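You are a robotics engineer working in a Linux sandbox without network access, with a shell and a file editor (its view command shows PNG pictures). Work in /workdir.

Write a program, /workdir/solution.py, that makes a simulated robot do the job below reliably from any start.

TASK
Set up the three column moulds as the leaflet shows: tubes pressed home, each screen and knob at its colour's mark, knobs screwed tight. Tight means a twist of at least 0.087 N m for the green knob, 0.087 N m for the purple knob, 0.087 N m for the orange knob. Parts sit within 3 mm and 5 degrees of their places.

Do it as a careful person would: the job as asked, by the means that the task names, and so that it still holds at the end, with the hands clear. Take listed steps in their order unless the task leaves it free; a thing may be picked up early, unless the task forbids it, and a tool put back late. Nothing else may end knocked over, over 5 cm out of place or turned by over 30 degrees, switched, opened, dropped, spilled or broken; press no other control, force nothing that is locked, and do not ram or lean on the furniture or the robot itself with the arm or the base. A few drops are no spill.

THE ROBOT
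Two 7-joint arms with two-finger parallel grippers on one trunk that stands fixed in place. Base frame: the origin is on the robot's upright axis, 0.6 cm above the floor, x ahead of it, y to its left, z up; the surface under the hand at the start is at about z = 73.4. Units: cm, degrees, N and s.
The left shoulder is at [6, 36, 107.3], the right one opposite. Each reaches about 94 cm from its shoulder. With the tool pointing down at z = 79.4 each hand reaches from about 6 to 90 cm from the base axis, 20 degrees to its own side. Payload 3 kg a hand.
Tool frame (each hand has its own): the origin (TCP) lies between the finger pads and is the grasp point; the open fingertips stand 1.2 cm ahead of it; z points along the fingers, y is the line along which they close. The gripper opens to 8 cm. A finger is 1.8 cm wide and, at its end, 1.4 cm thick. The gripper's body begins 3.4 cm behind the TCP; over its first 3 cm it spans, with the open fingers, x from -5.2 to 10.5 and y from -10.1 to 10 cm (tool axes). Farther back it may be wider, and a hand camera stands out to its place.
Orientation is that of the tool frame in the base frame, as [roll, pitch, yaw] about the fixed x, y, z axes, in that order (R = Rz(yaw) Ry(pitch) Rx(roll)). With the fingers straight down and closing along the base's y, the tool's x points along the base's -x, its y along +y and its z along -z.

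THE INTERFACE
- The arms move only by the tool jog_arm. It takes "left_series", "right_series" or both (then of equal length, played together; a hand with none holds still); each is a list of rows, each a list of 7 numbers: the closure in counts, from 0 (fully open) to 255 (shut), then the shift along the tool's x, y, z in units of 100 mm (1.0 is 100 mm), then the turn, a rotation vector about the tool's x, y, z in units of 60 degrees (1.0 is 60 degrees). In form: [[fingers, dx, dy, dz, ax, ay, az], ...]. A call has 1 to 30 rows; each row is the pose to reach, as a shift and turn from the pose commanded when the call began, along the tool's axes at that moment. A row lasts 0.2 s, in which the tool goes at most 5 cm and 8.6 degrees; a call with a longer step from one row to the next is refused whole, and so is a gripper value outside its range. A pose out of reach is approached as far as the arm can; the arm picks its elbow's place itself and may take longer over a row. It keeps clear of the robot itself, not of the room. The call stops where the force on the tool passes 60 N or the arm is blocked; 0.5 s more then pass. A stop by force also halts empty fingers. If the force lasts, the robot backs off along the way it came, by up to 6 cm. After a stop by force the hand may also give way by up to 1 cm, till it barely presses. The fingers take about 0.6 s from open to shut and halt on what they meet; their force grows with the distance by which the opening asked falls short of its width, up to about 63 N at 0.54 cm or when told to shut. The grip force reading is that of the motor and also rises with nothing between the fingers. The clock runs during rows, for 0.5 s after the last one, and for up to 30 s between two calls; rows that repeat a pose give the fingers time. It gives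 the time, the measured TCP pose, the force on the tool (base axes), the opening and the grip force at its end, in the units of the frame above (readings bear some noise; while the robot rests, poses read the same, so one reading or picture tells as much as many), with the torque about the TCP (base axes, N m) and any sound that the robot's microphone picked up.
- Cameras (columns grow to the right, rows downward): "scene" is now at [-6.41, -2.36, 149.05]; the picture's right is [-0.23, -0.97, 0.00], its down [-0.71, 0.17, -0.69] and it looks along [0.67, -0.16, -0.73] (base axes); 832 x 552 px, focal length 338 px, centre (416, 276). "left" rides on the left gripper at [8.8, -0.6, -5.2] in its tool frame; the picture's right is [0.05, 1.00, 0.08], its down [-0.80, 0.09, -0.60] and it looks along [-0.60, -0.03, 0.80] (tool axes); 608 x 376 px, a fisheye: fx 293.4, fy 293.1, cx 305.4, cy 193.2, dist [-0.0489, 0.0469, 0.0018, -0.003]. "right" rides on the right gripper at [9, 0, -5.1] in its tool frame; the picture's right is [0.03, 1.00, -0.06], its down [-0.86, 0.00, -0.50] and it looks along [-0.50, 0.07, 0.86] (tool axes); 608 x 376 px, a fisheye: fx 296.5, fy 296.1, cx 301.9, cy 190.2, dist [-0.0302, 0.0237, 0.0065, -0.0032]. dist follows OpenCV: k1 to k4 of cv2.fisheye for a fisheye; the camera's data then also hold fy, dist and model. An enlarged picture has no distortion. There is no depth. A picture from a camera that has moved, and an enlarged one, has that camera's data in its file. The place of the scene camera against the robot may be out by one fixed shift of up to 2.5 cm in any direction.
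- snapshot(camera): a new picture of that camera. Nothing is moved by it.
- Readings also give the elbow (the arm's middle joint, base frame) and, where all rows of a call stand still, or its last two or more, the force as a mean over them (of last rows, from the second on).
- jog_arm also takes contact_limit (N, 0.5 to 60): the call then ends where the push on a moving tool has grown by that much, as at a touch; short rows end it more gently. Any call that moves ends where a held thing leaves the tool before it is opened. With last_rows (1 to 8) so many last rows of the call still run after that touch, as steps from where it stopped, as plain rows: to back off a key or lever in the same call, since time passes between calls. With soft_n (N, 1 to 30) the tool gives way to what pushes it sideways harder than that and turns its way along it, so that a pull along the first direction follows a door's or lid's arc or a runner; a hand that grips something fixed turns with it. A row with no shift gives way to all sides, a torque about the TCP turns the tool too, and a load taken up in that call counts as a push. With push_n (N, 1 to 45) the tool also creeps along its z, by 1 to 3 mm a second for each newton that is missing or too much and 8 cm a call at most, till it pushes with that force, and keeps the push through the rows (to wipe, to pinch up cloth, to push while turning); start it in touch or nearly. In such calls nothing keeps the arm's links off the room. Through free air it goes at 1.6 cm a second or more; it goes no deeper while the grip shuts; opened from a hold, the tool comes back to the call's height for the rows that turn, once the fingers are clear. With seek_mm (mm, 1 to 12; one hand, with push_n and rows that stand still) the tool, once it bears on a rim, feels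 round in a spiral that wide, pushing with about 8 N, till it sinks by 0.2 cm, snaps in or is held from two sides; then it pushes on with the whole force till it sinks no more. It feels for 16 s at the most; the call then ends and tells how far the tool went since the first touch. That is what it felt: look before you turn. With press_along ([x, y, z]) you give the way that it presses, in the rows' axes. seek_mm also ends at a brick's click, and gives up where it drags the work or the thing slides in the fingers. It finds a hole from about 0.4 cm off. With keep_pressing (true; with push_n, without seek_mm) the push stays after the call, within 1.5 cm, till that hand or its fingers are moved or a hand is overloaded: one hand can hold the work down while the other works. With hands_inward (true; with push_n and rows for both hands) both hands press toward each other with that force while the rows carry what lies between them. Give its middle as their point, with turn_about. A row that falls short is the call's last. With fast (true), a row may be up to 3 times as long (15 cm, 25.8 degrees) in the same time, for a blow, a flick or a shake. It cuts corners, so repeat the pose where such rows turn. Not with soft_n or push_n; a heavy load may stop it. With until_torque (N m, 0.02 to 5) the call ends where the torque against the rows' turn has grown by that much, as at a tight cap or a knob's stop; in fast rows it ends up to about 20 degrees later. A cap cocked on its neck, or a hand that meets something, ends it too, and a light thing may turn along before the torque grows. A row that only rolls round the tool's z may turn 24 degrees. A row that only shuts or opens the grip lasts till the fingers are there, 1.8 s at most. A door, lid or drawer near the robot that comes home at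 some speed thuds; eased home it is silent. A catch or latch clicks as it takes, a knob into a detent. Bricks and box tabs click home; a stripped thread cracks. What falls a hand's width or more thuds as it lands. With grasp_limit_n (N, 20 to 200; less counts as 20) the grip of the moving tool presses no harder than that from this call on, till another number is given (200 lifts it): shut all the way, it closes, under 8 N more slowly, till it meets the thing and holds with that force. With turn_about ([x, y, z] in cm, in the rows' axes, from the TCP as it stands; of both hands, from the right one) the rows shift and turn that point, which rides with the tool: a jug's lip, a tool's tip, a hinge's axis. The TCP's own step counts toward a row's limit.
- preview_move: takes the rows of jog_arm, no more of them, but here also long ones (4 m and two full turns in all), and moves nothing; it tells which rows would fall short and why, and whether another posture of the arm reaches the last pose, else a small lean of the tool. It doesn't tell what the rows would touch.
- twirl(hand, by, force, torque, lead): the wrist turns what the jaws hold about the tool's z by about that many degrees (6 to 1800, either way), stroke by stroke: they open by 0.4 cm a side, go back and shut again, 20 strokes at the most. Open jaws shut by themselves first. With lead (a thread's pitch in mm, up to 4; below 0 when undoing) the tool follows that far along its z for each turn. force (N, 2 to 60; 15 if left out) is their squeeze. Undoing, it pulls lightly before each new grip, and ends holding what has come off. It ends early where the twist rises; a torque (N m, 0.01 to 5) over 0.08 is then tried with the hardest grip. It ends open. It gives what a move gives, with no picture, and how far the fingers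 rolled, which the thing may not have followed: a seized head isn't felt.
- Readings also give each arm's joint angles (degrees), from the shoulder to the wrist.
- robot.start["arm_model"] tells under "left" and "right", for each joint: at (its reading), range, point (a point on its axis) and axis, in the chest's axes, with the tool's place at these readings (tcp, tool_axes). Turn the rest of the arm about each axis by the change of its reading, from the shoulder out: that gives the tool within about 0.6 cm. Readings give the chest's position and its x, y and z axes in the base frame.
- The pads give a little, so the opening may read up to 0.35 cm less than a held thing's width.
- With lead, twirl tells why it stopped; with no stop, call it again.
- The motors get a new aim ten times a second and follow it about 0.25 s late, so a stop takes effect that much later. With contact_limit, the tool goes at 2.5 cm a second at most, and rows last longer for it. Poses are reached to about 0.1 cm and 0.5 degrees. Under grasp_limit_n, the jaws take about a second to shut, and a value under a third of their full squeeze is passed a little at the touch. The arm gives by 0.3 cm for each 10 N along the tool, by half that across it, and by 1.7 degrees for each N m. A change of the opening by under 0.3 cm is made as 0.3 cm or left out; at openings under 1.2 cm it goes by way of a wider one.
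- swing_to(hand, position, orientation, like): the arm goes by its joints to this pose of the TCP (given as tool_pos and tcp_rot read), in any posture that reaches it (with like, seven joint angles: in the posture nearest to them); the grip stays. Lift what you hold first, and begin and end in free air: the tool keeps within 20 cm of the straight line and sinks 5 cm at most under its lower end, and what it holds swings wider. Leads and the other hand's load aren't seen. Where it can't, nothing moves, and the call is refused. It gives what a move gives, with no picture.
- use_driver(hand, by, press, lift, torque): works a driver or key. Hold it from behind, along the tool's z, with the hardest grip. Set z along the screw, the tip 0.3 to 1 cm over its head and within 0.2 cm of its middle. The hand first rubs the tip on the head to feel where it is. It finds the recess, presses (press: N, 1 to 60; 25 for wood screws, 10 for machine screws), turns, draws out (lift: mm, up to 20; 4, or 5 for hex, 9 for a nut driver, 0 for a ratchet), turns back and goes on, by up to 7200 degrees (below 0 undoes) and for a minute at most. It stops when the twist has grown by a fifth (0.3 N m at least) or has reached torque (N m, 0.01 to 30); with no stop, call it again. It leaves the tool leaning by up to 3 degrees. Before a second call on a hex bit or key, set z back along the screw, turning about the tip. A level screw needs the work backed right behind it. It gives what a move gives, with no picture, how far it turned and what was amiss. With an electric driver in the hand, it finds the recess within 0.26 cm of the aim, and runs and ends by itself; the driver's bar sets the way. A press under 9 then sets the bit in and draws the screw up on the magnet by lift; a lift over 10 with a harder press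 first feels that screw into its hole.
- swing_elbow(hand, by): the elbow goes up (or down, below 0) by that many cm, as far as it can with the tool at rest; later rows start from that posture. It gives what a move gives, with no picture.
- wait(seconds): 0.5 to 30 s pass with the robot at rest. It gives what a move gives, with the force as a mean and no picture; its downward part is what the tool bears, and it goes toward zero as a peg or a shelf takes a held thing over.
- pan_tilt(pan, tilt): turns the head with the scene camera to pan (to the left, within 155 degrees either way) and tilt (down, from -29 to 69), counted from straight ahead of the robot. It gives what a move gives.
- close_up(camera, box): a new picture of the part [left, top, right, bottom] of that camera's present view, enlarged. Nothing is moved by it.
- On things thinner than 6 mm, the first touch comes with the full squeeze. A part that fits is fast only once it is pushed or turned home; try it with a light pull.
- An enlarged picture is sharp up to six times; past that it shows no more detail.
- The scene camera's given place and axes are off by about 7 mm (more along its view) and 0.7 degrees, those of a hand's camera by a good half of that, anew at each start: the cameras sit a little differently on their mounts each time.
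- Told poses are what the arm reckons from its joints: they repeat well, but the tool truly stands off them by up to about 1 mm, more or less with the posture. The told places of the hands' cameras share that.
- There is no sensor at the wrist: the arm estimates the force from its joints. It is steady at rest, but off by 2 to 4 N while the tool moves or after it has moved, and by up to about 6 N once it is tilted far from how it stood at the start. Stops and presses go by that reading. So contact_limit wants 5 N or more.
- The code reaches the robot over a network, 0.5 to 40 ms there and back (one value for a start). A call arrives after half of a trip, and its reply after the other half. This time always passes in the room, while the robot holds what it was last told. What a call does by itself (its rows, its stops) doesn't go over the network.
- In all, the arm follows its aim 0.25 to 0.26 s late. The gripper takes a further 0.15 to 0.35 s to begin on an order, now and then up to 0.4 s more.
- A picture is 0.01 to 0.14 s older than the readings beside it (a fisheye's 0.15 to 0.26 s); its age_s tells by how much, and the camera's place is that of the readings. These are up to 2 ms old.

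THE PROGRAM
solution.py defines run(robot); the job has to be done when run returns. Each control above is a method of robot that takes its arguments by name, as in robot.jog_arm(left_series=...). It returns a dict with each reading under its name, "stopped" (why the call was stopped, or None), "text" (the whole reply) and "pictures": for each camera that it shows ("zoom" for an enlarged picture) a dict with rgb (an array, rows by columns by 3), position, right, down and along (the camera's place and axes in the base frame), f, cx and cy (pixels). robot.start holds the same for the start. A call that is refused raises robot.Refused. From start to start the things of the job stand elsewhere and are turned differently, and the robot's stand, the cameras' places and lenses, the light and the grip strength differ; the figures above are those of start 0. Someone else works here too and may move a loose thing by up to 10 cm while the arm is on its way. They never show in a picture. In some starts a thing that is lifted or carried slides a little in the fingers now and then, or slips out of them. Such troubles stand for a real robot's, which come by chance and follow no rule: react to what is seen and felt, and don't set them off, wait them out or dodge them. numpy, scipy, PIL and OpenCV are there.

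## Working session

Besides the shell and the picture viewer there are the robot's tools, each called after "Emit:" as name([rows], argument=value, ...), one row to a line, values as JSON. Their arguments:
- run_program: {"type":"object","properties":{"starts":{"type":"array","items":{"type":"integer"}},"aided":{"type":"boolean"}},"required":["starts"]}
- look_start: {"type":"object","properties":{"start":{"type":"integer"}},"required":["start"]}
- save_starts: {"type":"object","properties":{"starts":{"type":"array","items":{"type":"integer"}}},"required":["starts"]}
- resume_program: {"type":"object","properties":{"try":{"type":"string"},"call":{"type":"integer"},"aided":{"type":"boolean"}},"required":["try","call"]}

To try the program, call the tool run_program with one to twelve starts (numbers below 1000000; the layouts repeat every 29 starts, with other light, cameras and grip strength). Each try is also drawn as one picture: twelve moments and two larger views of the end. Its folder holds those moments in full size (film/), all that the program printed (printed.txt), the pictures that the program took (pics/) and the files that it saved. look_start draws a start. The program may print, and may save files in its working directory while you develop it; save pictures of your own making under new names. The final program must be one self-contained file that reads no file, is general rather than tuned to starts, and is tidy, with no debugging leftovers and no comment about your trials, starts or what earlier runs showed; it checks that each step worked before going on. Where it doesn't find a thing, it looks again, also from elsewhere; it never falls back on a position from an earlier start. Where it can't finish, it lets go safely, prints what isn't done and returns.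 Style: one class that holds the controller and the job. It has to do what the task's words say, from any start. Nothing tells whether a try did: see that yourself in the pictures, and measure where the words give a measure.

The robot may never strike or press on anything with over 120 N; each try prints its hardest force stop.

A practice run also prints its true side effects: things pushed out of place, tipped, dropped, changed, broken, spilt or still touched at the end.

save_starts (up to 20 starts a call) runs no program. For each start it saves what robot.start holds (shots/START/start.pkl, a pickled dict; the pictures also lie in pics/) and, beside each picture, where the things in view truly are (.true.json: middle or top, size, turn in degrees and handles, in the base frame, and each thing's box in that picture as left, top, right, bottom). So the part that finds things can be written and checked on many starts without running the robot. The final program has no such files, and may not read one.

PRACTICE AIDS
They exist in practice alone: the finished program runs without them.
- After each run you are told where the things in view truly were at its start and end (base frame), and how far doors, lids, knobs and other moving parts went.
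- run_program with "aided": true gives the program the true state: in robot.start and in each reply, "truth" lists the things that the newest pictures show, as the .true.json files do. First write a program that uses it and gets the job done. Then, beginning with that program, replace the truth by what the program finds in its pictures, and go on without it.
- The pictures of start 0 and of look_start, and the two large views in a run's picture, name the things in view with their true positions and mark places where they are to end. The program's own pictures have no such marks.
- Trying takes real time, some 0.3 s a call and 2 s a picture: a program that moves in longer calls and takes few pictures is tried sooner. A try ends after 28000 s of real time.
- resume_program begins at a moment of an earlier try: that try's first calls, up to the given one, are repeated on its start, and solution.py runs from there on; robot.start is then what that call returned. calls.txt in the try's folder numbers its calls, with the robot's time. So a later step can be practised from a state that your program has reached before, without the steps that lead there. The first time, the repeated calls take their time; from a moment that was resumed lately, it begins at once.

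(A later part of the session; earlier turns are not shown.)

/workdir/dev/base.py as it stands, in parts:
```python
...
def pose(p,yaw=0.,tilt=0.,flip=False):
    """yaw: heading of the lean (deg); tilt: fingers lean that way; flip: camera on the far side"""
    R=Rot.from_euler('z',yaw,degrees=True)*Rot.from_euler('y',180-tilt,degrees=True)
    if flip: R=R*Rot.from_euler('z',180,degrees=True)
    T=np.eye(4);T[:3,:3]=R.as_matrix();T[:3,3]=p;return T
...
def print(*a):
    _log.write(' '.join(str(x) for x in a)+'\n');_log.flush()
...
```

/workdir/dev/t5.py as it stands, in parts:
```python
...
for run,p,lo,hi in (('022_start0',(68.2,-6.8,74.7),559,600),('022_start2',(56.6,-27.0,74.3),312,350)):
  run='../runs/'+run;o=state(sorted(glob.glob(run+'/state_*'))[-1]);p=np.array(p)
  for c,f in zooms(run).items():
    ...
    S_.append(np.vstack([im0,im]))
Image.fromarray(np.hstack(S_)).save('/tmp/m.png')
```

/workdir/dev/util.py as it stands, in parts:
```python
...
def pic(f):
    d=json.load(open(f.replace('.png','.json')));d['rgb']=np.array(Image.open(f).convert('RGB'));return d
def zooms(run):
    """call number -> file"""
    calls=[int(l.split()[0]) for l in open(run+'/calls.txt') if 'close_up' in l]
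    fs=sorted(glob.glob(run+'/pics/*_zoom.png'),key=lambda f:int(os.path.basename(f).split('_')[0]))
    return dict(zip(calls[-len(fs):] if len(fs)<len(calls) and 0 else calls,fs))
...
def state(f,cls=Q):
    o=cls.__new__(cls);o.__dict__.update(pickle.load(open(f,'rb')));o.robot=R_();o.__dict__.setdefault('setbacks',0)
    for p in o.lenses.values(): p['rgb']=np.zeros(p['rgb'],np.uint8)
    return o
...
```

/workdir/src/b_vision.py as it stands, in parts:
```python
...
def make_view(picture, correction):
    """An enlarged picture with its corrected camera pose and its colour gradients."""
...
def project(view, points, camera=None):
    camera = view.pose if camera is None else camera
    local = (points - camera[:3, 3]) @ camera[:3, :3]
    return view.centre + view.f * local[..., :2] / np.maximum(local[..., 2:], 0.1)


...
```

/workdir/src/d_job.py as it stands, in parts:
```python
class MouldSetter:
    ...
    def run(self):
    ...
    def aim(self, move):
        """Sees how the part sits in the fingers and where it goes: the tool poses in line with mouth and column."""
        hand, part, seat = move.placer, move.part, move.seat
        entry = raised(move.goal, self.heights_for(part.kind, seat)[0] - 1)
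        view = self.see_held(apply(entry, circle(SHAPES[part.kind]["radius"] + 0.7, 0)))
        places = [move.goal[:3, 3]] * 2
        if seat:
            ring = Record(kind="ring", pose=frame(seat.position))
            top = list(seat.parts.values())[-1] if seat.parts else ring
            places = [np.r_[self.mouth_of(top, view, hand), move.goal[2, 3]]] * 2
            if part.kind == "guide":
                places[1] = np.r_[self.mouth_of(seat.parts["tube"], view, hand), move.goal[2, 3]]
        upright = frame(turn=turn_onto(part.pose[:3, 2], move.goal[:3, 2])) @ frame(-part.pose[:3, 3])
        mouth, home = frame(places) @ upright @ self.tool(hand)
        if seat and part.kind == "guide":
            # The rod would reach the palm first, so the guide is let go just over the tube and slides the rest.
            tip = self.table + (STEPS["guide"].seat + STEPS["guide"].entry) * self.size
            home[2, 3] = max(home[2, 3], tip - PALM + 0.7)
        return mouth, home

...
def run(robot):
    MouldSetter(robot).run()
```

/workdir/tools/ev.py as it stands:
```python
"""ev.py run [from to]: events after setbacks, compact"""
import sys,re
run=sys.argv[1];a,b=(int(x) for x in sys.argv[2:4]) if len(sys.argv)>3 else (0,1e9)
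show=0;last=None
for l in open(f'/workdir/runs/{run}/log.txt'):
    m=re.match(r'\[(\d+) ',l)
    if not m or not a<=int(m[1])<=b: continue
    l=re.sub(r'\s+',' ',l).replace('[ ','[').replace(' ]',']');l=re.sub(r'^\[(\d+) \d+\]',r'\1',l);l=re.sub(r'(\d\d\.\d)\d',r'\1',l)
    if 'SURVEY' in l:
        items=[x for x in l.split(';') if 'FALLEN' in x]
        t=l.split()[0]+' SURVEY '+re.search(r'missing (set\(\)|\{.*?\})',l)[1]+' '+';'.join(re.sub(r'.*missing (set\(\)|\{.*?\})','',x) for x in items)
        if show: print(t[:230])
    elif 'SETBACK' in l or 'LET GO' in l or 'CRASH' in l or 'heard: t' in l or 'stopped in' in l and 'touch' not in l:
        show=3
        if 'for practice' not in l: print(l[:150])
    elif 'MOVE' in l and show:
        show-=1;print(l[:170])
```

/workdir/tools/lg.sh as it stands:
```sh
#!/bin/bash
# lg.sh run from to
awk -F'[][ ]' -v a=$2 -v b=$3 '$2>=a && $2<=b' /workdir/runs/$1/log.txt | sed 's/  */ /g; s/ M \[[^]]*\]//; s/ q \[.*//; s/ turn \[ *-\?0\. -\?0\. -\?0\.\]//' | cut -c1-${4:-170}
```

Emit:
resume_program(try="022_start0", call=559)

```text
start 0: the program ran to its end; ended at 1138 s after 117 calls; force stops 0; side effects: none; picture: runs/027_start0/film.png
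truly, at the start (base frame, cm): end cup middle [60.7, 7.4, 74.7], turned -93.0 degrees; green screen middle [82.6, -47.1, 81.7], turned -81.0 degrees; centring guide middle [55.0, -34.5, 74.4], turned -122.0 degrees; end cup middle [69.0, 7.1, 74.7], turned -121.0 degrees; purple screen middle [57.8, -50.9, 81.7], turned -63.0 degrees; centring guide middle [74.8, -43.3, 74.4], turned -104.0 degrees; end cup middle [83.1, 4.2, 74.7], turned -95.0 degrees; orange screen middle [71.9, -55.9, 81.7], turned -124.0 degrees; centring guide middle [93.2, -41.0, 74.4], turned -120.0 degrees; clear tube middle [56.0, 17.3, 79.2], turned -91.0 degrees; green knob middle [62.0, -19.5, 74.7], turned -64.0 degrees; clear tube middle [64.1, 16.5, 79.2], turned -109.0 degrees; purple knob middle [65.8, -15.6, 74.7], turned -111.0 degrees; clear tube middle [80.0, 12.9, 79.2], turned -91.0 degrees; orange knob middle [66.7, -31.7, 74.7], turned -75.0 degrees; cross divider middle [66.9, 58.9, 75.9], turned -91.0 degrees
truly, at the end (base frame, cm): end cup middle [78.2, -17.4, 76.3], turned -140.0 degrees; green screen middle [78.3, -7.3, 83.8], turned -37.0 degrees; centring guide middle [78.3, -17.3, 87.2], turned -102.0 degrees; end cup middle [78.4, -7.3, 76.3], turned -69.0 degrees; purple screen middle [78.3, -17.3, 83.8], turned -33.0 degrees; centring guide middle [78.3, -7.3, 87.2], turned -82.0 degrees; end cup middle [78.0, -27.4, 76.3], turned -37.0 degrees; orange screen middle [78.1, -27.5, 83.8], turned -78.0 degrees; centring guide middle [78.0, -27.4, 87.2], turned 85.0 degrees; clear tube middle [78.0, -27.4, 81.3], turned -124.0 degrees; green knob middle [78.3, -7.3, 92.9], turned -68.0 degrees; clear tube middle [78.4, -7.3, 81.3], turned -118.0 degrees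; purple knob middle [78.3, -17.3, 92.9], turned -107.0 degrees; clear tube middle [78.2, -17.4, 81.3], turned -115.0 degrees; orange knob middle [78.1, -27.5, 92.9], turned -80.0 degrees
Looking again: the knob did not stay where it was put.
All three moulds are set up.
```

```bash
cd /workdir && cut -c1-190 runs/027_start0/log.txt | head -50
```

```text
[565 953]    swung [38.02, 61.99, 112.03] F [1.6, -1.3, 1.2] M [0.08, 0.14, 0.16] gap 6.31 q [-35, -26, -3, 138, -2, 68, -2]
[566 953]    examine knob sup 0.10 vis 1.00 d [0.19 0.05 0.  ] turn [-0.  0.  0.] seat [ 0.19  0.05 18.25]
[567 953]    examine knob sup 0.04 vis 1.00 d [ 0.   -0.03  0.13] turn [ 1.55 -0.87  0.  ] seat [ 0.   -0.03 19.18]
[575 953] SURVEY missing set() green knob [67.8 -5.8] 0.56 FALLEN [ 0.38 -0.81  0.45]
[575 953] MOVE knob green right -> table cost 1.5 room 1.41 [68.24 -6.8  75.07] tilt 6 roll 17 => [65.61  3.12 75.07] tilt 6 roll -17
[579 979]    examine knob sup 0.64 vis 1.00 d [0.08 0.02 0.01] turn [ 0.32 -0.72 -1.56]
[585 989]    gripped 2.72 [68.31, -6.81, 75.09] F [1.5, -0.3, 0.1] M [0.06, 0.2, 0.17] gap 2.93 q [37, 50, -12, 96, 15, 30, 8]
[589 995]    in hand sup 0.35 vis 0.84 d [ 0.41 -0.01 -0.49] turn [-0.01 -7.7   0.  ]
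[591 999]    lowered 0.01 [65.65, 3.13, 75.07] F [0.1, -1.3, 0.9] M [0.13, 0.16, 0.19] gap 2.93 q [36, 53, -4, 89, 8, 33, -20]
[595 1002]    examine knob sup 0.43 vis 1.00 d [-0.27 -0.    0.  ] turn [ 0. -0.  0.]
[595 1002] SETBACK the knob did not stay where it was put
[601 1013]    examine knob sup 0.10 vis 1.00 d [0.17 0.05 0.  ] turn [-0.  0.  0.] seat [ 0.17  0.05 18.25]
[602 1013]    examine knob sup 0.03 vis 1.00 d [0.01 0.01 0.16] turn [-0.11 -1.33  0.  ] seat [ 0.01  0.01 19.21]
[610 1013] SURVEY missing set() green knob [64.5  3.6] 0.65 FALLEN [ 0.77 -0.46  0.45]
[610 1013] MOVE knob green right -> table cost 3.4 room 3.13 [66.03  2.67 75.08] tilt 7 roll 59 => [ 68.33 -41.24  75.08] tilt 7 roll -18
[614 1039]    examine knob sup 0.84 vis 1.00 d [ 0.05 -0.01  0.01] turn [-0.04  0.03  0.1 ]
[620 1048]    gripped 2.72 [66.07, 2.65, 75.09] F [0.9, -1.2, 0.6] M [0.06, 0.21, 0.1] gap 2.62 q [30, 57, 2, 79, 6, 48, 58]
[624 1056]    in hand sup 0.92 vis 0.70 d [-0.    0.01  0.12] turn [-0.03  0.61  0.04]
[627 1060]    lowered 0.04 [68.32, -41.26, 75.27] F [0.9, -0.2, 1.4] M [-0.01, 0.28, 0.13] gap 2.62 q [-5, 44, 0, 102, -4, 40, -16]
[631 1063]    examine knob sup 0.76 vis 1.00 d [0.01 0.02 0.  ] turn [ 0.2   0.05 -0.42]
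[631 1063] MOVE knob green right -> table cost 9.8 room 0.85 [ 68.34 -41.25  75.69] tilt 19 roll -186 => [ 65.92 -50.55  75.49] tilt 45 roll -19
[635 1073]    examine knob sup 0.90 vis 1.00 d [-0.02 -0.04 -0.  ] turn [ 0.05  0.01 -0.1 ]
[640 1082]    gripped 2.72 [68.29, -41.31, 75.71] F [0.2, -0.5, 0.2] M [0.08, 0.21, 0.16] gap 2.66 q [-23, 52, 24, 91, -34, 62, -171]
[645 1092]    in hand sup 0.99 vis 0.84 d [-0.08  0.01 -0.01] turn [-0.01 -1.02 -0.01]
[648 1096]    lowered -0.02 [66.52, -50.5, 75.77] F [-0.5, -1.3, 1.7] M [0.0, 0.07, 0.04] gap 2.66 q [-5, 72, -8, 49, -6, 102, -18]
[652 1100]    examine knob sup 0.96 vis 1.00 d [-0.02  0.04 -0.  ] turn [ 0. -0.  0.]
[652 1100] MOVE knob green right -> green cost 0.4 room 3.40 [ 65.98 -50.53  75.47] tilt 0 roll -15 => [78.49 -7.32 93.86] tilt 0 roll -15
[655 1103]    examine knob sup 0.90 vis 1.00 d [ 0.02 -0.01  0.  ] turn [ 0.  0. -0.]
[660 1112]    gripped 2.72 [66.01, -50.57, 75.47] F [0.2, -0.2, 0.8] M [-0.06, 0.2, 0.08] gap 2.7 q [-10, 41, -4, 110, 5, 29, -18]
[664 1120]    in hand sup 0.94 vis 0.66 d [ 0.03 -0.   -0.  ] turn [0.02 0.36 0.  ]
[664 1120]    mouth guide sup 0.90 vis 0.38 d [-0.   -0.05 -0.  ] turn [-0.  0. -0.] seat [-0.06 -0.05 12.7 ]
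[667 1124]    lowered -0.08 [78.43, -7.25, 93.77] F [1.0, -1.2, 1.7] M [0.11, 0.25, 0.14] gap 2.66 q [17, 53, 8, 56, -7, 71, -12]
[671 1128]    examine knob sup 0.90 vis 1.00 d [-0.26 -0.06 -0.  ] turn [-0.  0.  0.] seat [-0.26 -0.06 18.25]
```

```bash
cd /workdir && cp -r src bak/src_027 && python3 tools/drops.py 1 3
```

```text
1600 lines
```

Emit:
run_program(starts=[30,33,35,38,40,43,46,48])

```text
start 30: the program ran to its end; ended at 672 s after 447 calls; force stops 0; side effects: none; picture: runs/028_start30/film.png
truly, at the start (base frame, cm): end cup middle [62.9, 4.6, 75.0], turned -106.0 degrees; green screen middle [79.5, -43.7, 81.5], turned -117.0 degrees; centring guide middle [67.4, -26.6, 74.7], turned -63.0 degrees; end cup middle [85.0, -32.3, 75.0], turned -96.0 degrees; purple screen middle [75.0, -52.9, 81.5], turned -85.0 degrees; centring guide middle [74.4, -39.2, 74.7], turned -81.0 degrees; end cup middle [74.5, 4.4, 75.0], turned -90.0 degrees; orange screen middle [95.2, -41.7, 81.5], turned -39.0 degrees; centring guide middle [81.8, 5.1, 74.7], turned -86.0 degrees; clear tube middle [62.9, 19.6, 79.2], turned -73.0 degrees; green knob middle [66.0, -18.7, 75.0], turned -113.0 degrees; clear tube middle [65.3, 13.7, 79.2], turned -98.0 degrees; purple knob middle [63.0, -10.9, 75.0], turned -69.0 degrees; clear tube middle [81.6, 14.9, 79.2], turned -124.0 degrees; orange knob middle [71.6, -6.7, 75.0], turned -129.0 degrees
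truly, at the end (base frame, cm): end cup middle [82.6, -23.9, 76.5], turned -132.0 degrees; green screen middle [81.7, -5.5, 83.5], turned -98.0 degrees; centring guide middle [82.6, -23.9, 86.6], turned -33.0 degrees; end cup middle [91.1, -28.7, 75.0], turned 177.0 degrees; purple screen middle [75.0, -52.9, 81.5], turned -85.0 degrees; centring guide middle [81.8, -5.4, 86.6], turned -55.0 degrees; end cup middle [81.8, -5.4, 76.5], turned -54.0 degrees; orange screen middle [82.6, -23.8, 83.5], turned -20.0 degrees; centring guide middle [81.8, 5.1, 74.7], turned -86.0 degrees; clear tube middle [81.8, -5.4, 81.2], turned -96.0 degrees; green knob middle [81.7, -5.5, 92.0], turned -100.0 degrees; clear tube middle [82.6, -23.9, 81.2], turned -16.0 degrees; purple knob middle [63.0, -10.9, 75.0], turned -69.0 degrees; clear tube middle [81.6, 14.9, 79.2], turned -124.0 degrees; orange knob middle [82.6, -23.8, 92.0], turned -137.0 degrees
Looking again: the cup was let go for practice.
Looking again: there is no clear way to take a cup.
Looking again: there is no clear way to take a cup.
Looking again: there is no clear way to take a cup.
Looking again: the guide was let go for practice.
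Looking again: the cup is not where it was seen.
Not done: the purple mould lacks its cup, tube, screen, guide, knob.

start 33: the program ran to its end; ended at 1377 s after 784 calls; force stops 0; side effects: none; picture: runs/028_start33/film.png
truly, at the start (base frame, cm): end cup middle [60.0, 3.4, 75.7], turned -42.0 degrees; green screen middle [72.4, 25.5, 82.7], turned -86.0 degrees; centring guide middle [61.5, -35.7, 75.4], turned -114.0 degrees; end cup middle [65.5, 12.4, 75.7], turned -53.0 degrees; purple screen middle [70.8, -41.2, 82.7], turned -69.0 degrees; centring guide middle [69.1, -33.2, 75.4], turned -103.0 degrees; end cup middle [79.0, 9.1, 75.7], turned -72.0 degrees; orange screen middle [89.9, -34.8, 82.7], turned -58.0 degrees; centring guide middle [79.7, -34.5, 75.4], turned -59.0 degrees; clear tube middle [72.3, -52.1, 80.2], turned -86.0 degrees; green knob middle [61.7, -20.5, 75.6], turned -45.0 degrees; clear tube middle [59.6, 23.4, 80.2], turned -96.0 degrees; purple knob middle [66.7, -3.1, 75.6], turned -62.0 degrees; clear tube middle [88.1, 18.8, 80.2], turned -57.0 degrees; orange knob middle [55.7, -7.5, 75.6], turned -78.0 degrees
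truly, at the end (base frame, cm): end cup middle [80.7, -23.2, 77.3], turned -28.0 degrees; green screen middle [79.9, -2.8, 84.8], turned -106.0 degrees; centring guide middle [80.6, -23.2, 88.2], turned -89.0 degrees; end cup middle [80.4, -13.1, 77.3], turned -97.0 degrees; purple screen middle [80.4, -13.1, 84.8], turned -44.0 degrees; centring guide middle [80.0, -2.9, 88.2], turned 16.0 degrees; end cup middle [80.0, -2.9, 77.3], turned -118.0 degrees; orange screen middle [80.6, -23.2, 84.8], turned -50.0 degrees; centring guide middle [80.4, -13.1, 88.2], turned -81.0 degrees; clear tube middle [80.7, -23.2, 82.3], turned -32.0 degrees; green knob middle [79.9, -2.8, 94.1], turned -28.0 degrees; clear tube middle [80.0, -2.9, 82.3], turned -128.0 degrees; purple knob middle [80.4, -13.1, 94.1], turned -11.0 degrees; clear tube middle [80.4, -13.1, 82.3], turned -72.0 degrees; orange knob middle [70.7, -6.9, 75.7], turned 173.0 degrees; cross divider middle [64.4, 62.3, 76.9], turned -88.0 degrees
Looking again: the cup was let go for practice.
Looking again: the guide was let go for practice.
Looking again: the knob was let go for practice.
Looking again: the fingers met something on the way to the knob.
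Looking again: the knob is not where it was seen.
Looking again: a knob is missing.
Looking again: a knob is missing.
Looking again: a knob is missing.
Not done: the orange mould lacks its knob.

start 35: the program ran to its end; ended at 943 s after 610 calls; force stops 0; side effects: none; picture: runs/028_start35/film.png
truly, at the start (base frame, cm): end cup middle [63.2, 7.3, 75.9], turned -114.0 degrees; green screen middle [70.6, -49.9, 82.3], turned -66.0 degrees; centring guide middle [66.9, -18.7, 75.6], turned -76.0 degrees; end cup middle [72.6, 7.0, 75.9], turned -68.0 degrees; purple screen middle [84.1, -51.2, 82.3], turned -109.0 degrees; centring guide middle [67.0, -28.5, 75.6], turned -97.0 degrees; end cup middle [80.5, 4.9, 75.9], turned -84.0 degrees; orange screen middle [61.6, -49.3, 82.3], turned -101.0 degrees; centring guide middle [81.0, -40.3, 75.6], turned -83.0 degrees; clear tube middle [74.4, 25.4, 80.0], turned -84.0 degrees; green knob middle [62.1, -24.0, 75.8], turned -116.0 degrees; clear tube middle [60.3, 15.5, 80.0], turned -101.0 degrees; purple knob middle [65.4, -40.4, 75.8], turned -88.0 degrees; clear tube middle [93.5, 10.8, 80.0], turned -76.0 degrees; orange knob middle [77.9, -34.0, 75.8], turned -63.0 degrees
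truly, at the end (base frame, cm): end cup middle [81.6, -14.2, 77.4], turned -155.0 degrees; green screen middle [81.3, -4.9, 84.3], turned 101.0 degrees; centring guide middle [81.5, -23.3, 87.4], turned -63.0 degrees; end cup middle [81.6, -23.4, 77.4], turned -64.0 degrees; purple screen middle [81.6, -14.3, 84.3], turned -91.0 degrees; centring guide middle [81.6, -14.3, 87.4], turned -68.0 degrees; end cup middle [81.4, -4.9, 77.4], turned -67.0 degrees; orange screen middle [81.5, -23.3, 84.3], turned -77.0 degrees; centring guide middle [81.3, -4.9, 87.4], turned -96.0 degrees; clear tube middle [81.4, -4.9, 82.0], turned -111.0 degrees; green knob middle [81.3, -4.9, 92.7], turned -106.0 degrees; clear tube middle [81.6, -23.4, 82.0], turned -136.0 degrees; purple knob middle [81.6, -14.3, 92.7], turned -45.0 degrees; clear tube middle [81.6, -14.2, 82.0], turned 171.0 degrees; orange knob middle [81.5, -23.3, 92.7], turned -70.0 degrees
Looking again: the cup was let go for practice.
Looking again: the screen was let go for practice.
Looking again: the left hand did not get hold of the screen.
Looking again: the knob was let go for practice.
All three moulds are set up.

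start 38: the program ran to its end; ended at 1231 s after 720 calls; force stops 0; side effects: cm knob0 on the floor; picture: runs/028_start38/film.png
truly, at the start (base frame, cm): end cup middle [62.0, -38.8, 74.7], turned -108.0 degrees; green screen middle [72.9, -55.2, 81.7], turned -115.0 degrees; centring guide middle [59.0, -27.3, 74.4], turned -107.0 degrees; end cup middle [71.9, -46.0, 74.7], turned -94.0 degrees; purple screen middle [87.0, -52.7, 81.7], turned -95.0 degrees; centring guide middle [81.1, -41.5, 74.4], turned -127.0 degrees; end cup middle [67.5, -9.7, 74.7], turned -98.0 degrees; orange screen middle [63.6, -57.1, 81.7], turned -45.0 degrees; centring guide middle [82.6, 3.9, 74.4], turned -86.0 degrees; clear tube middle [61.4, 13.0, 79.2], turned -147.0 degrees; green knob middle [65.4, -0.4, 74.7], turned -86.0 degrees; clear tube middle [76.9, 20.0, 79.2], turned -91.0 degrees; purple knob middle [74.3, 5.2, 74.7], turned -125.0 degrees; clear tube middle [82.4, 15.7, 79.2], turned -82.0 degrees; orange knob middle [59.6, -19.5, 74.7], turned -108.0 degrees
truly, at the end (base frame, cm): end cup middle [79.5, -27.8, 76.3], turned -101.0 degrees; green screen middle [80.2, -7.9, 83.8], turned -85.0 degrees; centring guide middle [79.9, -18.0, 87.2], turned -89.0 degrees; end cup middle [80.1, -7.9, 76.3], turned -27.0 degrees; purple screen middle [79.9, -18.0, 83.8], turned 43.0 degrees; centring guide middle [79.4, -27.8, 87.2], turned -139.0 degrees; end cup middle [79.9, -17.9, 76.3], turned -109.0 degrees; orange screen middle [79.4, -27.8, 83.8], turned -19.0 degrees; centring guide middle [80.1, -7.9, 87.2], turned -44.0 degrees; clear tube middle [79.5, -27.8, 81.3], turned -102.0 degrees; green knob middle [42.8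, -24.4, 0.7], turned 160.0 degrees; clear tube middle [80.1, -7.9, 81.3], turned -116.0 degrees; purple knob middle [79.9, -18.0, 93.1], turned -157.0 degrees; clear tube middle [79.9, -17.9, 81.3], turned -84.0 degrees; orange knob middle [79.4, -27.8, 93.1], turned -118.0 degrees
Looking again: the tube slipped out of the fingers.
Looking again: the tube was let go for practice.
Looking again: the screen was let go for practice.
Looking again: the knob was let go for practice.
Looking again: a knob is missing.
Looking again: a knob is missing.
Looking again: a knob is missing.
Not done: the green mould lacks its knob.

start 40: the program ran to its end; ended at 1102 s after 677 calls; force stops 0; side effects: none; picture: runs/028_start40/film.png
truly, at the start (base frame, cm): end cup middle [61.9, -1.4, 75.0], turned -67.0 degrees; green screen middle [57.1, -52.8, 81.9], turned -84.0 degrees; centring guide middle [59.7, -25.6, 74.7], turned -57.0 degrees; end cup middle [70.5, -44.1, 75.0], turned -118.0 degrees; purple screen middle [88.2, -48.5, 81.9], turned -104.0 degrees; centring guide middle [74.1, 2.4, 74.7], turned -63.0 degrees; end cup middle [80.4, -39.3, 75.0], turned -127.0 degrees; orange screen middle [72.3, -51.0, 81.9], turned -132.0 degrees; centring guide middle [61.8, -14.3, 74.7], turned -126.0 degrees; clear tube middle [62.2, 14.9, 79.4], turned -56.0 degrees; green knob middle [69.7, -31.3, 75.0], turned -70.0 degrees; clear tube middle [73.3, 11.0, 79.4], turned -77.0 degrees; purple knob middle [70.9, -14.9, 75.0], turned -71.0 degrees; clear tube middle [91.5, 11.6, 79.4], turned -99.0 degrees; orange knob middle [88.5, -3.6, 75.0], turned -125.0 degrees; cross divider middle [65.8, 57.8, 76.3], turned -90.0 degrees
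truly, at the end (base frame, cm): end cup middle [79.2, -18.1, 76.6], turned -87.0 degrees; green screen middle [75.0, -16.8, 75.7], turned -50.0 degrees; centring guide middle [79.2, -28.0, 87.2], turned -38.0 degrees; end cup middle [79.2, -8.4, 76.6], turned -50.0 degrees; purple screen middle [79.2, -18.2, 83.9], turned -61.0 degrees; centring guide middle [74.1, 2.4, 74.7], turned -63.0 degrees; end cup middle [79.2, -28.0, 76.6], turned -67.0 degrees; orange screen middle [79.2, -28.0, 83.9], turned -114.0 degrees; centring guide middle [79.2, -18.2, 87.2], turned -112.0 degrees; clear tube middle [79.2, -8.4, 81.5], turned -47.0 degrees; green knob middle [69.7, -31.3, 75.0], turned -70.0 degrees; clear tube middle [79.2, -28.0, 81.5], turned -38.0 degrees; purple knob middle [79.2, -18.2, 93.0], turned -22.0 degrees; clear tube middle [79.2, -18.1, 81.5], turned -133.0 degrees; orange knob middle [79.2, -28.0, 93.0], turned -28.0 degrees
Looking again: the tube was let go for practice.
Looking again: the tube is not where it was seen.
Looking again: the screen was let go for practice.
Looking again: a screen is missing.
Looking again: a screen is missing.
Looking again: a screen is missing.
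Looking again: the fingers met something on the way to the knob.
Looking again: the fingers met something on the way to the knob.
Not done: the green mould lacks its screen, guide, knob.

start 43: the program ran to its end; ended at 1066 s after 672 calls; force stops 0; side effects: cm guide1 on the floor; picture: runs/028_start43/film.png
truly, at the start (base frame, cm): end cup middle [61.8, 1.6, 75.2], turned -64.0 degrees; green screen middle [76.7, -50.1, 81.8], turned -92.0 degrees; centring guide middle [87.2, -31.6, 74.9], turned -106.0 degrees; end cup middle [78.0, -36.6, 75.2], turned -75.0 degrees; purple screen middle [96.2, -34.5, 81.8], turned -89.0 degrees; centring guide middle [68.7, 5.3, 74.9], turned -66.0 degrees; end cup middle [67.0, -37.7, 75.2], turned -87.0 degrees; orange screen middle [64.9, -49.8, 81.8], turned -120.0 degrees; centring guide middle [80.4, 7.9, 74.9], turned -84.0 degrees; clear tube middle [56.0, 18.8, 79.4], turned -76.0 degrees; green knob middle [64.4, -4.5, 75.2], turned -93.0 degrees; clear tube middle [72.4, 19.5, 79.4], turned -116.0 degrees; purple knob middle [69.9, -28.0, 75.2], turned -55.0 degrees; clear tube middle [94.0, 19.6, 79.4], turned -71.0 degrees; orange knob middle [68.4, -10.5, 75.2], turned -55.0 degrees
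truly, at the end (base frame, cm): end cup middle [81.1, -12.6, 76.7], turned -88.0 degrees; green screen middle [76.7, -50.1, 81.8], turned -92.0 degrees; centring guide middle [81.5, -22.1, 86.9], turned -129.0 degrees; end cup middle [81.5, -22.1, 76.7], turned -64.0 degrees; purple screen middle [81.1, -12.7, 83.7], turned -65.0 degrees; centring guide middle [13.6, -24.7, 0.9], turned -147.0 degrees; end cup middle [80.6, -2.1, 77.5], turned -73.0 degrees; orange screen middle [81.5, -22.1, 83.7], turned -97.0 degrees; centring guide middle [81.0, -12.7, 86.9], turned -88.0 degrees; clear tube middle [81.1, -12.6, 81.4], turned -166.0 degrees; green knob middle [64.4, -4.5, 75.2], turned -93.0 degrees; clear tube middle [81.5, -22.1, 81.4], turned -136.0 degrees; purple knob middle [81.1, -12.7, 92.3], turned -44.0 degrees; clear tube middle [94.0, 19.6, 79.4], turned -71.0 degrees; orange knob middle [81.5, -22.1, 92.3], turned -177.0 degrees; cross divider middle [64.4, 62.6, 76.4], turned -87.0 degrees
Looking again: the cup was let go for practice.
Looking again: the cup is not where it was seen.
Looking again: the cup is not where it was seen.
Looking again: the cup is not where it was seen.
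Looking again: there is no clear way to take a cup.
Looking again: there is no clear way to take a cup.
Looking again: there is no clear way to take a cup.
Looking again: the guide was let go for practice.
Looking again: the knob was let go for practice.
Not done: the green mould lacks its cup, tube, screen, guide, knob.

start 46: the program ran to its end; ended at 830 s after 519 calls; force stops 0; side effects: none; picture: runs/028_start46/film.png
truly, at the start (base frame, cm): end cup middle [59.7, 2.2, 75.2], turned -62.0 degrees; green screen middle [73.7, -50.8, 82.4], turned -50.0 degrees; centring guide middle [60.0, -31.3, 74.9], turned -67.0 degrees; end cup middle [71.5, 8.3, 75.2], turned -96.0 degrees; purple screen middle [79.9, -49.8, 82.4], turned -113.0 degrees; centring guide middle [64.1, -41.6, 74.9], turned -89.0 degrees; end cup middle [85.2, 3.8, 75.2], turned -114.0 degrees; orange screen middle [62.8, -52.6, 82.4], turned -39.0 degrees; centring guide middle [78.8, -39.2, 74.9], turned -83.0 degrees; clear tube middle [60.5, 20.8, 79.8], turned -86.0 degrees; green knob middle [55.8, -20.3, 75.2], turned -99.0 degrees; clear tube middle [68.9, 19.7, 79.8], turned -56.0 degrees; purple knob middle [65.1, -8.7, 75.2], turned -73.0 degrees; clear tube middle [92.8, 20.2, 79.8], turned -120.0 degrees; orange knob middle [64.5, -18.6, 75.2], turned -111.0 degrees; cross divider middle [65.1, 60.5, 76.4], turned -89.0 degrees
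truly, at the end (base frame, cm): end cup middle [79.2, -25.6, 76.9], turned -105.0 degrees; green screen middle [79.0, -5.1, 84.5], turned -14.0 degrees; centring guide middle [79.1, -25.6, 88.0], turned -49.0 degrees; end cup middle [79.0, -5.1, 76.9], turned -115.0 degrees; purple screen middle [79.3, -15.3, 84.5], turned -132.0 degrees; centring guide middle [79.2, -15.4, 88.0], turned -59.0 degrees; end cup middle [79.2, -15.4, 76.9], turned 4.0 degrees; orange screen middle [79.1, -25.6, 84.5], turned -16.0 degrees; centring guide middle [79.0, -5.1, 88.0], turned -80.0 degrees; clear tube middle [79.2, -15.4, 81.9], turned -79.0 degrees; green knob middle [79.0, -5.1, 93.8], turned -109.0 degrees; clear tube middle [79.2, -25.6, 81.9], turned -91.0 degrees; purple knob middle [79.3, -15.3, 93.8], turned -45.0 degrees; clear tube middle [79.0, -5.1, 81.9], turned -146.0 degrees; orange knob middle [79.1, -25.6, 93.8], turned -120.0 degrees; cross divider middle [65.1, 60.5, 76.4], turned -89.0 degrees
Looking again: the cup was let go for practice.
Looking again: the tube was let go for practice.
Looking again: the knob was let go for practice.
Looking again: the knob did not stay where it was put.
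All three moulds are set up.

start 48: the program ran to its end; ended at 604 s after 402 calls; force stops 0; side effects: none; picture: runs/028_start48/film.png
truly, at the start (base frame, cm): end cup middle [75.8, 7.5, 75.2], turned -85.0 degrees; green screen middle [71.7, -52.8, 81.7], turned -79.0 degrees; centring guide middle [64.8, 2.9, 74.9], turned -113.0 degrees; end cup middle [67.9, -30.8, 75.2], turned -106.0 degrees; purple screen middle [56.9, -50.3, 81.7], turned -125.0 degrees; centring guide middle [67.8, -42.4, 74.9], turned -105.0 degrees; end cup middle [84.3, 7.3, 75.2], turned -84.0 degrees; orange screen middle [90.5, -42.5, 81.7], turned -105.0 degrees; centring guide middle [81.7, -39.0, 74.9], turned -114.0 degrees; clear tube middle [60.3, 16.2, 79.4], turned -75.0 degrees; green knob middle [61.3, -27.3, 75.1], turned -104.0 degrees; clear tube middle [72.8, 16.2, 79.4], turned -108.0 degrees; purple knob middle [56.0, -20.9, 75.1], turned -78.0 degrees; clear tube middle [79.0, 22.2, 79.4], turned -122.0 degrees; orange knob middle [64.1, -21.1, 75.1], turned -60.0 degrees
truly, at the end (base frame, cm): end cup middle [80.9, -8.6, 76.7], turned -119.0 degrees; green screen middle [80.8, -8.6, 83.7], turned -44.0 degrees; centring guide middle [80.6, -18.0, 86.9], turned -113.0 degrees; end cup middle [80.7, -18.0, 76.7], turned -110.0 degrees; purple screen middle [80.6, -18.0, 83.7], turned -96.0 degrees; centring guide middle [80.9, -8.6, 86.9], turned -67.0 degrees; end cup middle [89.2, -1.1, 75.2], turned -87.0 degrees; orange screen middle [90.5, -42.5, 81.7], turned -105.0 degrees; centring guide middle [81.7, -39.0, 74.9], turned -114.0 degrees; clear tube middle [80.7, -18.0, 81.4], turned 156.0 degrees; green knob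 middle [80.8, -8.6, 92.2], turned -94.0 degrees; clear tube middle [80.9, -8.6, 81.4], turned -66.0 degrees; purple knob middle [80.6, -18.0, 92.2], turned -81.0 degrees; clear tube middle [79.0, 22.2, 79.4], turned -122.0 degrees; orange knob middle [64.1, -21.1, 75.1], turned -60.0 degrees
Looking again: the cup was let go for practice.
Looking again: the fingers did not close on the cup.
Looking again: there is no clear way to take a cup.
Looking again: there is no clear way to take a cup.
Looking again: there is no clear way to take a cup.
Looking again: the tube was let go for practice.
Not done: the orange mould lacks its cup, tube, screen, guide, knob.
```

```bash
cd /workdir; python3 tools/ev.py 028_start30 | head -5; python3 tools/ev.py 028_start33 480 800 | head -20;  python3 tools/ev.py 028_start48 | head -8; python3 tools/ev.py 028_start43 | head -14; grep -B12 -A3 "did not get hold" runs/028_start35/log.txt | cut -c1-220; python3 - <<'E'
import glob,numpy as np
from PIL import Image
ims=[]
for s in (30,33,40,43,48):
    f=Image.open(f'/workdir/runs/028_start{s}/film.png');print(f.size)
E
```

```text
103 LET GO cup 15 43 [84.8 -25.9 81.8] 
120 SURVEY set() 
120 SETBACK there is no clear way to take a cup 
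130 SURVEY set() 
130 SETBACK there is no clear way to take a cup 
508 SETBACK the fingers met something on the way to the knob 
558 SURVEY {'knob'} 
558 MOVE knob purple right -> purple cost 1.3 room 2.76 [66.8 -2.93 76.3] tilt 0 roll 37 => [80.4 -13.0 94.7] tilt 0 roll -22 
577 MOVE knob green right -> green cost 2.6 room 2.08 [61.7 -20.5 76.3] tilt 12 roll -12 => [80.0 -2.96 94.7] tilt 12 roll -25 
580 SETBACK the knob is not where it was seen 
624 SURVEY {'knob'} 
624 MOVE knob green right -> green cost 3.3 room 1.34 [57.6 -23.8 76.3] tilt 12 roll -13 => [80.0 -2.96 94.7] tilt 12 roll -16 
645 SETBACK a knob is missing 
690 SURVEY {'knob'} 
690 SETBACK a knob is missing 
735 SURVEY {'knob'} 
735 SETBACK a knob is missing 
780 SURVEY {'knob'} 
64 LET GO cup 5 7 [78.6 -20.0 79.3] 
84 SURVEY set() 
84 MOVE cup None right -> green cost 5.7 room 0.22 [75.8 7.56 76.3] tilt 12 roll -33 => [80.9 -8.57 77.9] tilt 12 roll -9 
104 MOVE cup None left -> table cost 7.7 room 0.99 [84.3 7.37 76.3] tilt 18 roll -27 => [65.6 -7.72 76.3] tilt 18 roll 0 
116 SETBACK the fingers did not close on the cup 
131 SURVEY set() 
131 SETBACK there is no clear way to take a cup 
141 SURVEY set() 
102 LET GO cup 13 18 [79.4 -6.4 81.9] 
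119 SURVEY set()  cup [61.1 17.8] 0.63 FALLEN [-0.29 0.96 0.]
119 MOVE tube None left -> table cost 4.4 room 3.40 [72.3 19.5 83.6] tilt 0 roll 22 => [69.3 -2.34 83.6] tilt 0 roll 22 
138 MOVE tube None right -> table cost 0.0 room 3.40 [56. 18.8 83.6] tilt 0 roll -15 => [67.1 -20.4 83.6] tilt 0 roll -15 
161 MOVE cup None left PASS -145 -> table cost 20.9 room -0.27 [60.6 19.4 77.1] tilt 56 roll 20 => [61.3 14.3 76.4] tilt 0 roll -15 
167 SETBACK the cup is not where it was seen 
182 SURVEY set()  cup [75. 2.4] 0.71 FALLEN [0.06 -1. 0.]
182 MOVE tube None right -> table cost 0.4 room 3.40 [69.4 -2.31 83.6] tilt 0 roll 15 => [71.0 -36.5 83.6] tilt 0 roll -8 
201 MOVE cup None left PASS -145 -> table cost 12.6 room 0.57 [75.0 1.66 78.2] tilt 55 roll -71 => [61.3 14.3 76.4] tilt 0 roll -15 
206 SETBACK the cup is not where it was seen 
221 SURVEY set()  cup [74.8 -38.3] 0.64 FALLEN [-0.43 -0.9 0.]
221 MOVE tube None right -> table cost 0.7 room 2.64 [71.1 -36.6 83.6] tilt 0 roll -23 => [69.3 -2.34 83.6] tilt 0 roll -15 
238 MOVE cup None right -> table cost 3.5 room 1.04 [74.4 -39.0 76.7] tilt 0 roll -67 => [79.7 -39.9 76.7] tilt 0 roll -33 
241 SETBACK the cup is not where it was seen 
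[349 539]    examine screen sup 0.44 vis 0.32 d [0.15 0.31 0.31] turn [ 0.51 -7.63  0.  ] seat [0.15 0.31 3.25]
[363 556] SURVEY missing set() green screen [ 69.2 -41.2] 0.73 FALLEN [-0.4   0.91 -0.11];  guide [ 67.  -18.8] 0.87;  guide [ 81.2 -40.5] 0.87;  guide [ 67.  -28.6] 0.81; green knob [ 62.1 -24.2] 0.87; purple knob [ 65.
[363 556] MOVE screen green right PASS -100 -> table cost 14.8 room 0.13 [ 67.34 -36.96  76.54] tilt 8 roll 66 => [65.88 -5.71 88.43] tilt 0 roll 15
[366 564]    examine screen sup 0.80 vis 0.82 d [ 0.01 -0.29 -0.02] turn [ 0.   -0.01 -0.08]
[371 572]    gripped 0.56 [67.32, -37.24, 76.51] F [2.8, -0.4, -1.3] M [-0.07, 0.08, 0.01] gap 0.38 q [-21, 44, 20, 103, -20, 45, 79]
[374 579]    swung [57.03, -4.0, 112.01] F [2.8, -4.2, -1.4] M [0.1, 0.0, 0.17] gap 0.38 q [18, 0, 4, 120, 60, 55, 78]
[376 580]    in hand sup 0.98 vis 0.28 d [-0.02 -0.01  0.29] turn [-0.03 -3.83  0.19]
[378 584]    swung [57.09, 13.83, 123.7] F [-1.8, -2.9, 0.1] M [0.14, 0.07, 0.1] gap 2.8 q [7, -8, 1, 114, 57, 74, -9]
[380 587]    giver [57.03, -3.98, 111.99] F [2.2, -4.1, -0.7] M [0.2, -0.01, 0.27] gap 0.38 q [18, 0, 4, 120, 60, 55, 78]
[380 587]    taker [57.09, 7.45, 118.91] F [-2.6, -2.5, 0.3] M [0.05, 0.02, 0.25] gap 2.8 q [11, -5, 6, 117, 60, 64, -10]
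[386 594]    swung [38.0, 62.08, 112.02] F [1.2, -2.0, 0.1] M [0.31, 0.18, 0.02] gap 2.8 q [-35, -26, -4, 137, -2, 68, -3]
[387 597]    swung [57.02, -3.99, 112.0] F [1.4, -0.6, -1.3] M [-0.17, 0.04, 0.07] gap 0.38 q [47, 8, -16, 101, 2, 71, 30]
[387 597] SETBACK the left hand did not get hold of the screen
[389 603]    early touch 1.88 [61.22, -5.78, 76.37] F [0.8, 2.3, -0.6] M [-0.23, 0.18, 0.01] gap 0.42 q [39, 42, -10, 107, 14, 33, 20]
[390 604]    early touch 1.90 [61.25, -5.73, 76.39] F [0.5, 1.6, -0.3] M [-0.3, -0.07, -0.04] gap 0.42 q [39, 42, -10, 107, 13, 33, 20]
[396 615]    examine screen sup 0.42 vis 0.28 d [-0.33  0.17 -0.  ] turn [ 0. -0.  0.] seat [-0.33  0.17  2.05]
(1280, 1000)
(1280, 1000)
(1280, 1000)
(1280, 1000)
(1280, 1000)
```

```bash
cd /workdir && sed -n 378,388p runs/028_start35/calls.txt | tr '\n' ';'; bash tools/lg.sh 028_start48 104 116 200; bash tools/lg.sh 028_start33 455 508 200 | cut -c1-250; cd dev; cat > crop.py <<'E'
"""crop.py run:call_from:call_to:x:y:z:half ... crops of all views that show a point"""
from util import *
S_=[]
for a in sys.argv[1:]:
  run,*v=a.split(':');lo,hi,x,y,z,half=map(float,v);p=np.array([x,y,z]);run='../runs/'+run;o=state(sorted(glob.glob(run+'/state_*'))[-1]);best={}
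  for c,f in zooms(run).items():
    if not lo<=c<=hi: continue
    P=pic(f);cam='scene' if P['position'][0]<10 else 'right';v=make_view(P,o.corrections[cam]);u=project(v,np.array([p]))[0]
    m=min(u.min(),(np.array(v.rgb.shape[1::-1])-u).min())
    if m>best.get(cam,(3,))[0]: best[cam]=(m,v,u,c)
  for m,v,u,c in best.values():
    r=int(half*v.f/np.linalg.norm(v.pose[:3,3]-p))
    im=cv2.resize(cv2.getRectSubPix(np.uint8(v.rgb),(2*r,2*r),tuple(u)),(320,320),interpolation=cv2.INTER_CUBIC);cv2.putText(im,run[-2:]+' %d'%c,(3,15),0,.5,(255,0,0));S_.append(im)
while len(S_)>5 and len(S_)%5: S_.append(S_[0]*0)
Image.fromarray(np.vstack([np.hstack(S_[k:k+5]) for k in range(0,len(S_),5)])).save('/tmp/m.png')
E
python3 crop.py 028_start30:105:130:91.1:-28.7:75:10 028_start33:460:508:70.7:-6.9:75.7:5 028_start33:509:558:70.7:-6.9:75.7:5 028_start40:300:450:75:-16.8:75.7:11 028_start43:104:119:80.6:-2.1:77.5:6 028_start48:104:131:88:0:75.2:8
```

```text
378 583.5 s swing_to;379 585.6 s jog_arm;380 586.6 s jog_arm;381 586.6 s snapshot;382 586.6 s snapshot;383 588.8 s jog_arm;384 589.5 s jog_arm;385 592.3 s jog_arm;386 594.3 s swing_to;387 596.6 s swing_to;388 599.4 s jog_arm;[104 152] examine cup sup 0.88 vis 1.00 d [-0.03 -0.06 -0. ] seat [-0.03 -0.06 1.6 ]
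[104 152] MOVE cup None left -> table cost 7.7 room 0.99 [84.36 7.37 76.37] tilt 18 roll -27 => [65.65 -7.72 76.39] tilt 18 roll 0
[110 171] examine cup sup 0.94 vis 1.00 d [ 0.03 -0.07 -0. ]
[116 181] gripped 5.47 [84.41, 7.33, 76.41] F [-1.9, -2.0, -0.1] gap 0.0
[116 181] SETBACK the fingers did not close on the cup
[458 735] examine knob sup 0.26 vis 1.00 d [-0.51 -1.13 0. ] seat [-0.51 -1.13 18.25]
[459 735] examine knob sup 0.08 vis 1.00 d [-0.01 -0. -0.15] turn [ 1.06 -0.32 0. ] seat [-0.01 -0. 18.89]
[460 735] examine knob sup 0.36 vis 1.00 d [-0.43 0.85 0. ] seat [-0.43 0.85 18.25]
[461 735] examine knob sup 0.39 vis 1.00 d [ 0.23 0.23 -0.61] turn [ -7.67 -13.11 0. ] seat [ 0.23 0.23 18.44]
[462 735] examine knob sup 0.04 vis 1.00 d [-0.22 -0.08 -0. ] seat [-0.22 -0.08 18.25]
[463 735] examine knob sup 0.03 vis 1.00 d [-0.01 -0.03 -0.05] turn [ 1.61 -1.16 0. ] seat [-0.01 -0.03 18.99]
[498 801] SURVEY missing {'knob'} green knob [ 61.7 -20.6] 0.85; purple knob [66.8 -2.9] 0.85
[498 801] MOVE knob purple right -> purple cost 1.1 room 2.04 [66.8 -2.93 76.31] tilt 0 roll -7 => [ 80.48 -13.07 94.77] tilt 0 roll -22
[503 816] examine knob sup 0.89 vis 1.00 d [ 0.04 -0.08 0.01]
[506 821] early touch 1.44 [66.87, -2.97, 77.75] F [0.3, 0.1, 0.5] gap 4.9
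[507 822] early touch 1.25 [66.86, -2.93, 77.56] F [1.0, 1.4, 0.9] gap 4.9
[508 823] early touch 1.34 [66.87, -2.92, 77.65] F [-0.3, 1.0, 1.7] gap 4.9
[508 823] SETBACK the fingers met something on the way to the knob
```

View /tmp/m.png

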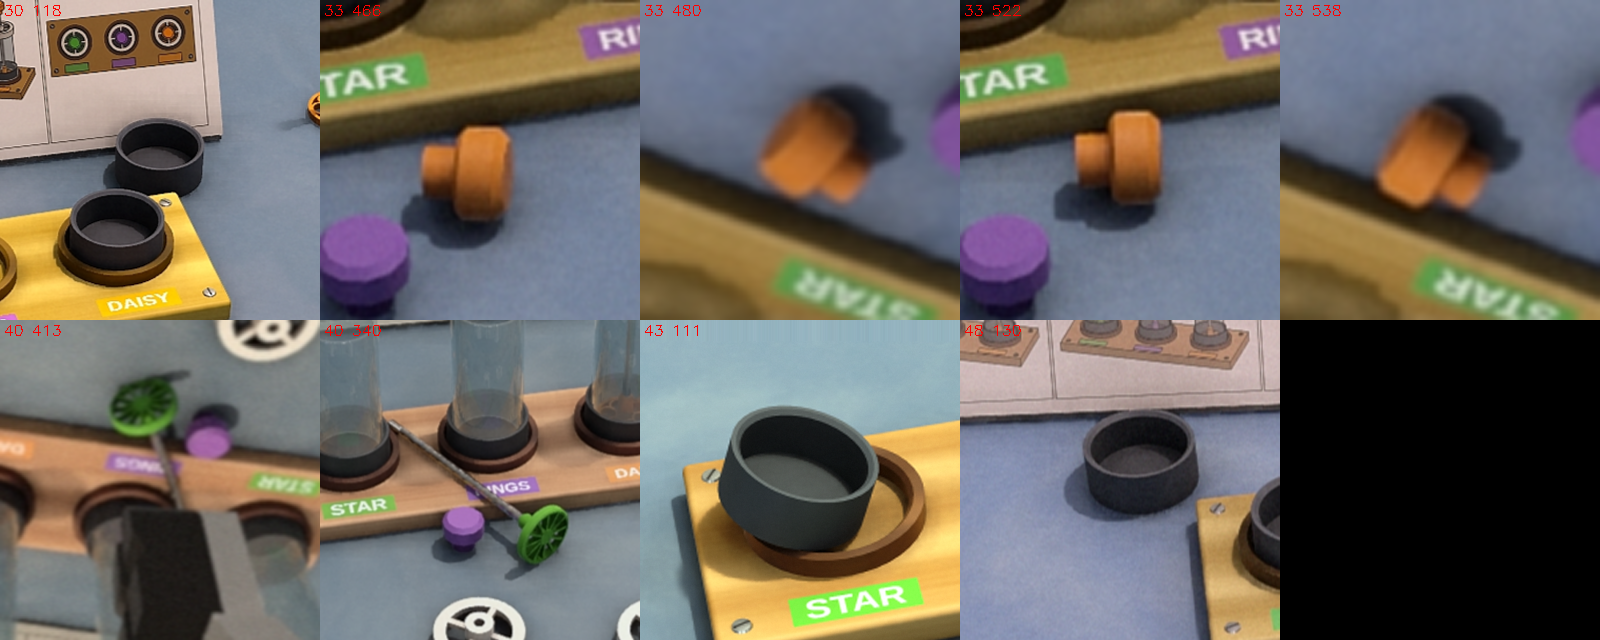

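```bash
cd /workdir && cat > solution.py <<'E'
def run(robot):
    robot.snapshot(camera="left")
    print(robot.start["left_tool_pos"])
E
```

```text
(no output)
```

Emit:
resume_program(try="028_start48", call=114)

```text
start 48: the program ran to its end; ended at 179 s after 1 calls; force stops 0; side effects: none; picture: runs/029_start48/film.png
truly, at the start (base frame, cm): end cup middle [75.8, 7.5, 75.2], turned -85.0 degrees; green screen middle [71.7, -52.8, 81.7], turned -79.0 degrees; centring guide middle [64.8, 2.9, 74.9], turned -113.0 degrees; end cup middle [67.9, -30.8, 75.2], turned -106.0 degrees; purple screen middle [56.9, -50.3, 81.7], turned -125.0 degrees; centring guide middle [67.8, -42.4, 74.9], turned -105.0 degrees; end cup middle [84.3, 7.3, 75.2], turned -84.0 degrees; orange screen middle [90.5, -42.5, 81.7], turned -105.0 degrees; centring guide middle [81.7, -39.0, 74.9], turned -114.0 degrees; clear tube middle [60.3, 16.2, 79.4], turned -75.0 degrees; green knob middle [61.3, -27.3, 75.1], turned -104.0 degrees; clear tube middle [72.8, 16.2, 79.4], turned -108.0 degrees; purple knob middle [56.0, -20.9, 75.1], turned -78.0 degrees; clear tube middle [79.0, 22.2, 79.4], turned -122.0 degrees; orange knob middle [64.1, -21.1, 75.1], turned -60.0 degrees
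truly, at the end (base frame, cm): end cup middle [80.9, -8.6, 76.7], turned -119.0 degrees; green screen middle [71.7, -52.8, 81.7], turned -79.0 degrees; centring guide middle [64.8, 2.9, 74.9], turned -113.0 degrees; end cup middle [80.8, -18.0, 76.7], turned -109.0 degrees; purple screen middle [56.9, -50.3, 81.7], turned -125.0 degrees; centring guide middle [67.8, -42.4, 74.9], turned -105.0 degrees; end cup middle [89.2, -1.1, 75.2], turned -87.0 degrees; orange screen middle [90.5, -42.5, 81.7], turned -105.0 degrees; centring guide middle [81.7, -39.0, 74.9], turned -114.0 degrees; clear tube middle [60.3, 16.2, 79.4], turned -75.0 degrees; green knob middle [61.3, -27.3, 75.1], turned -104.0 degrees; clear tube middle [72.8, 16.2, 79.4], turned -108.0 degrees; purple knob middle [56.0, -20.9, 75.1], turned -78.0 degrees; clear tube middle [79.0, 22.2, 79.4], turned -122.0 degrees; orange knob middle [64.1, -21.1, 75.1], turned -60.0 degrees; leaflet middle [103.7, -8.8, 87.9], turned -97.0 degrees
[84.3, 7.29, 76.4]
```

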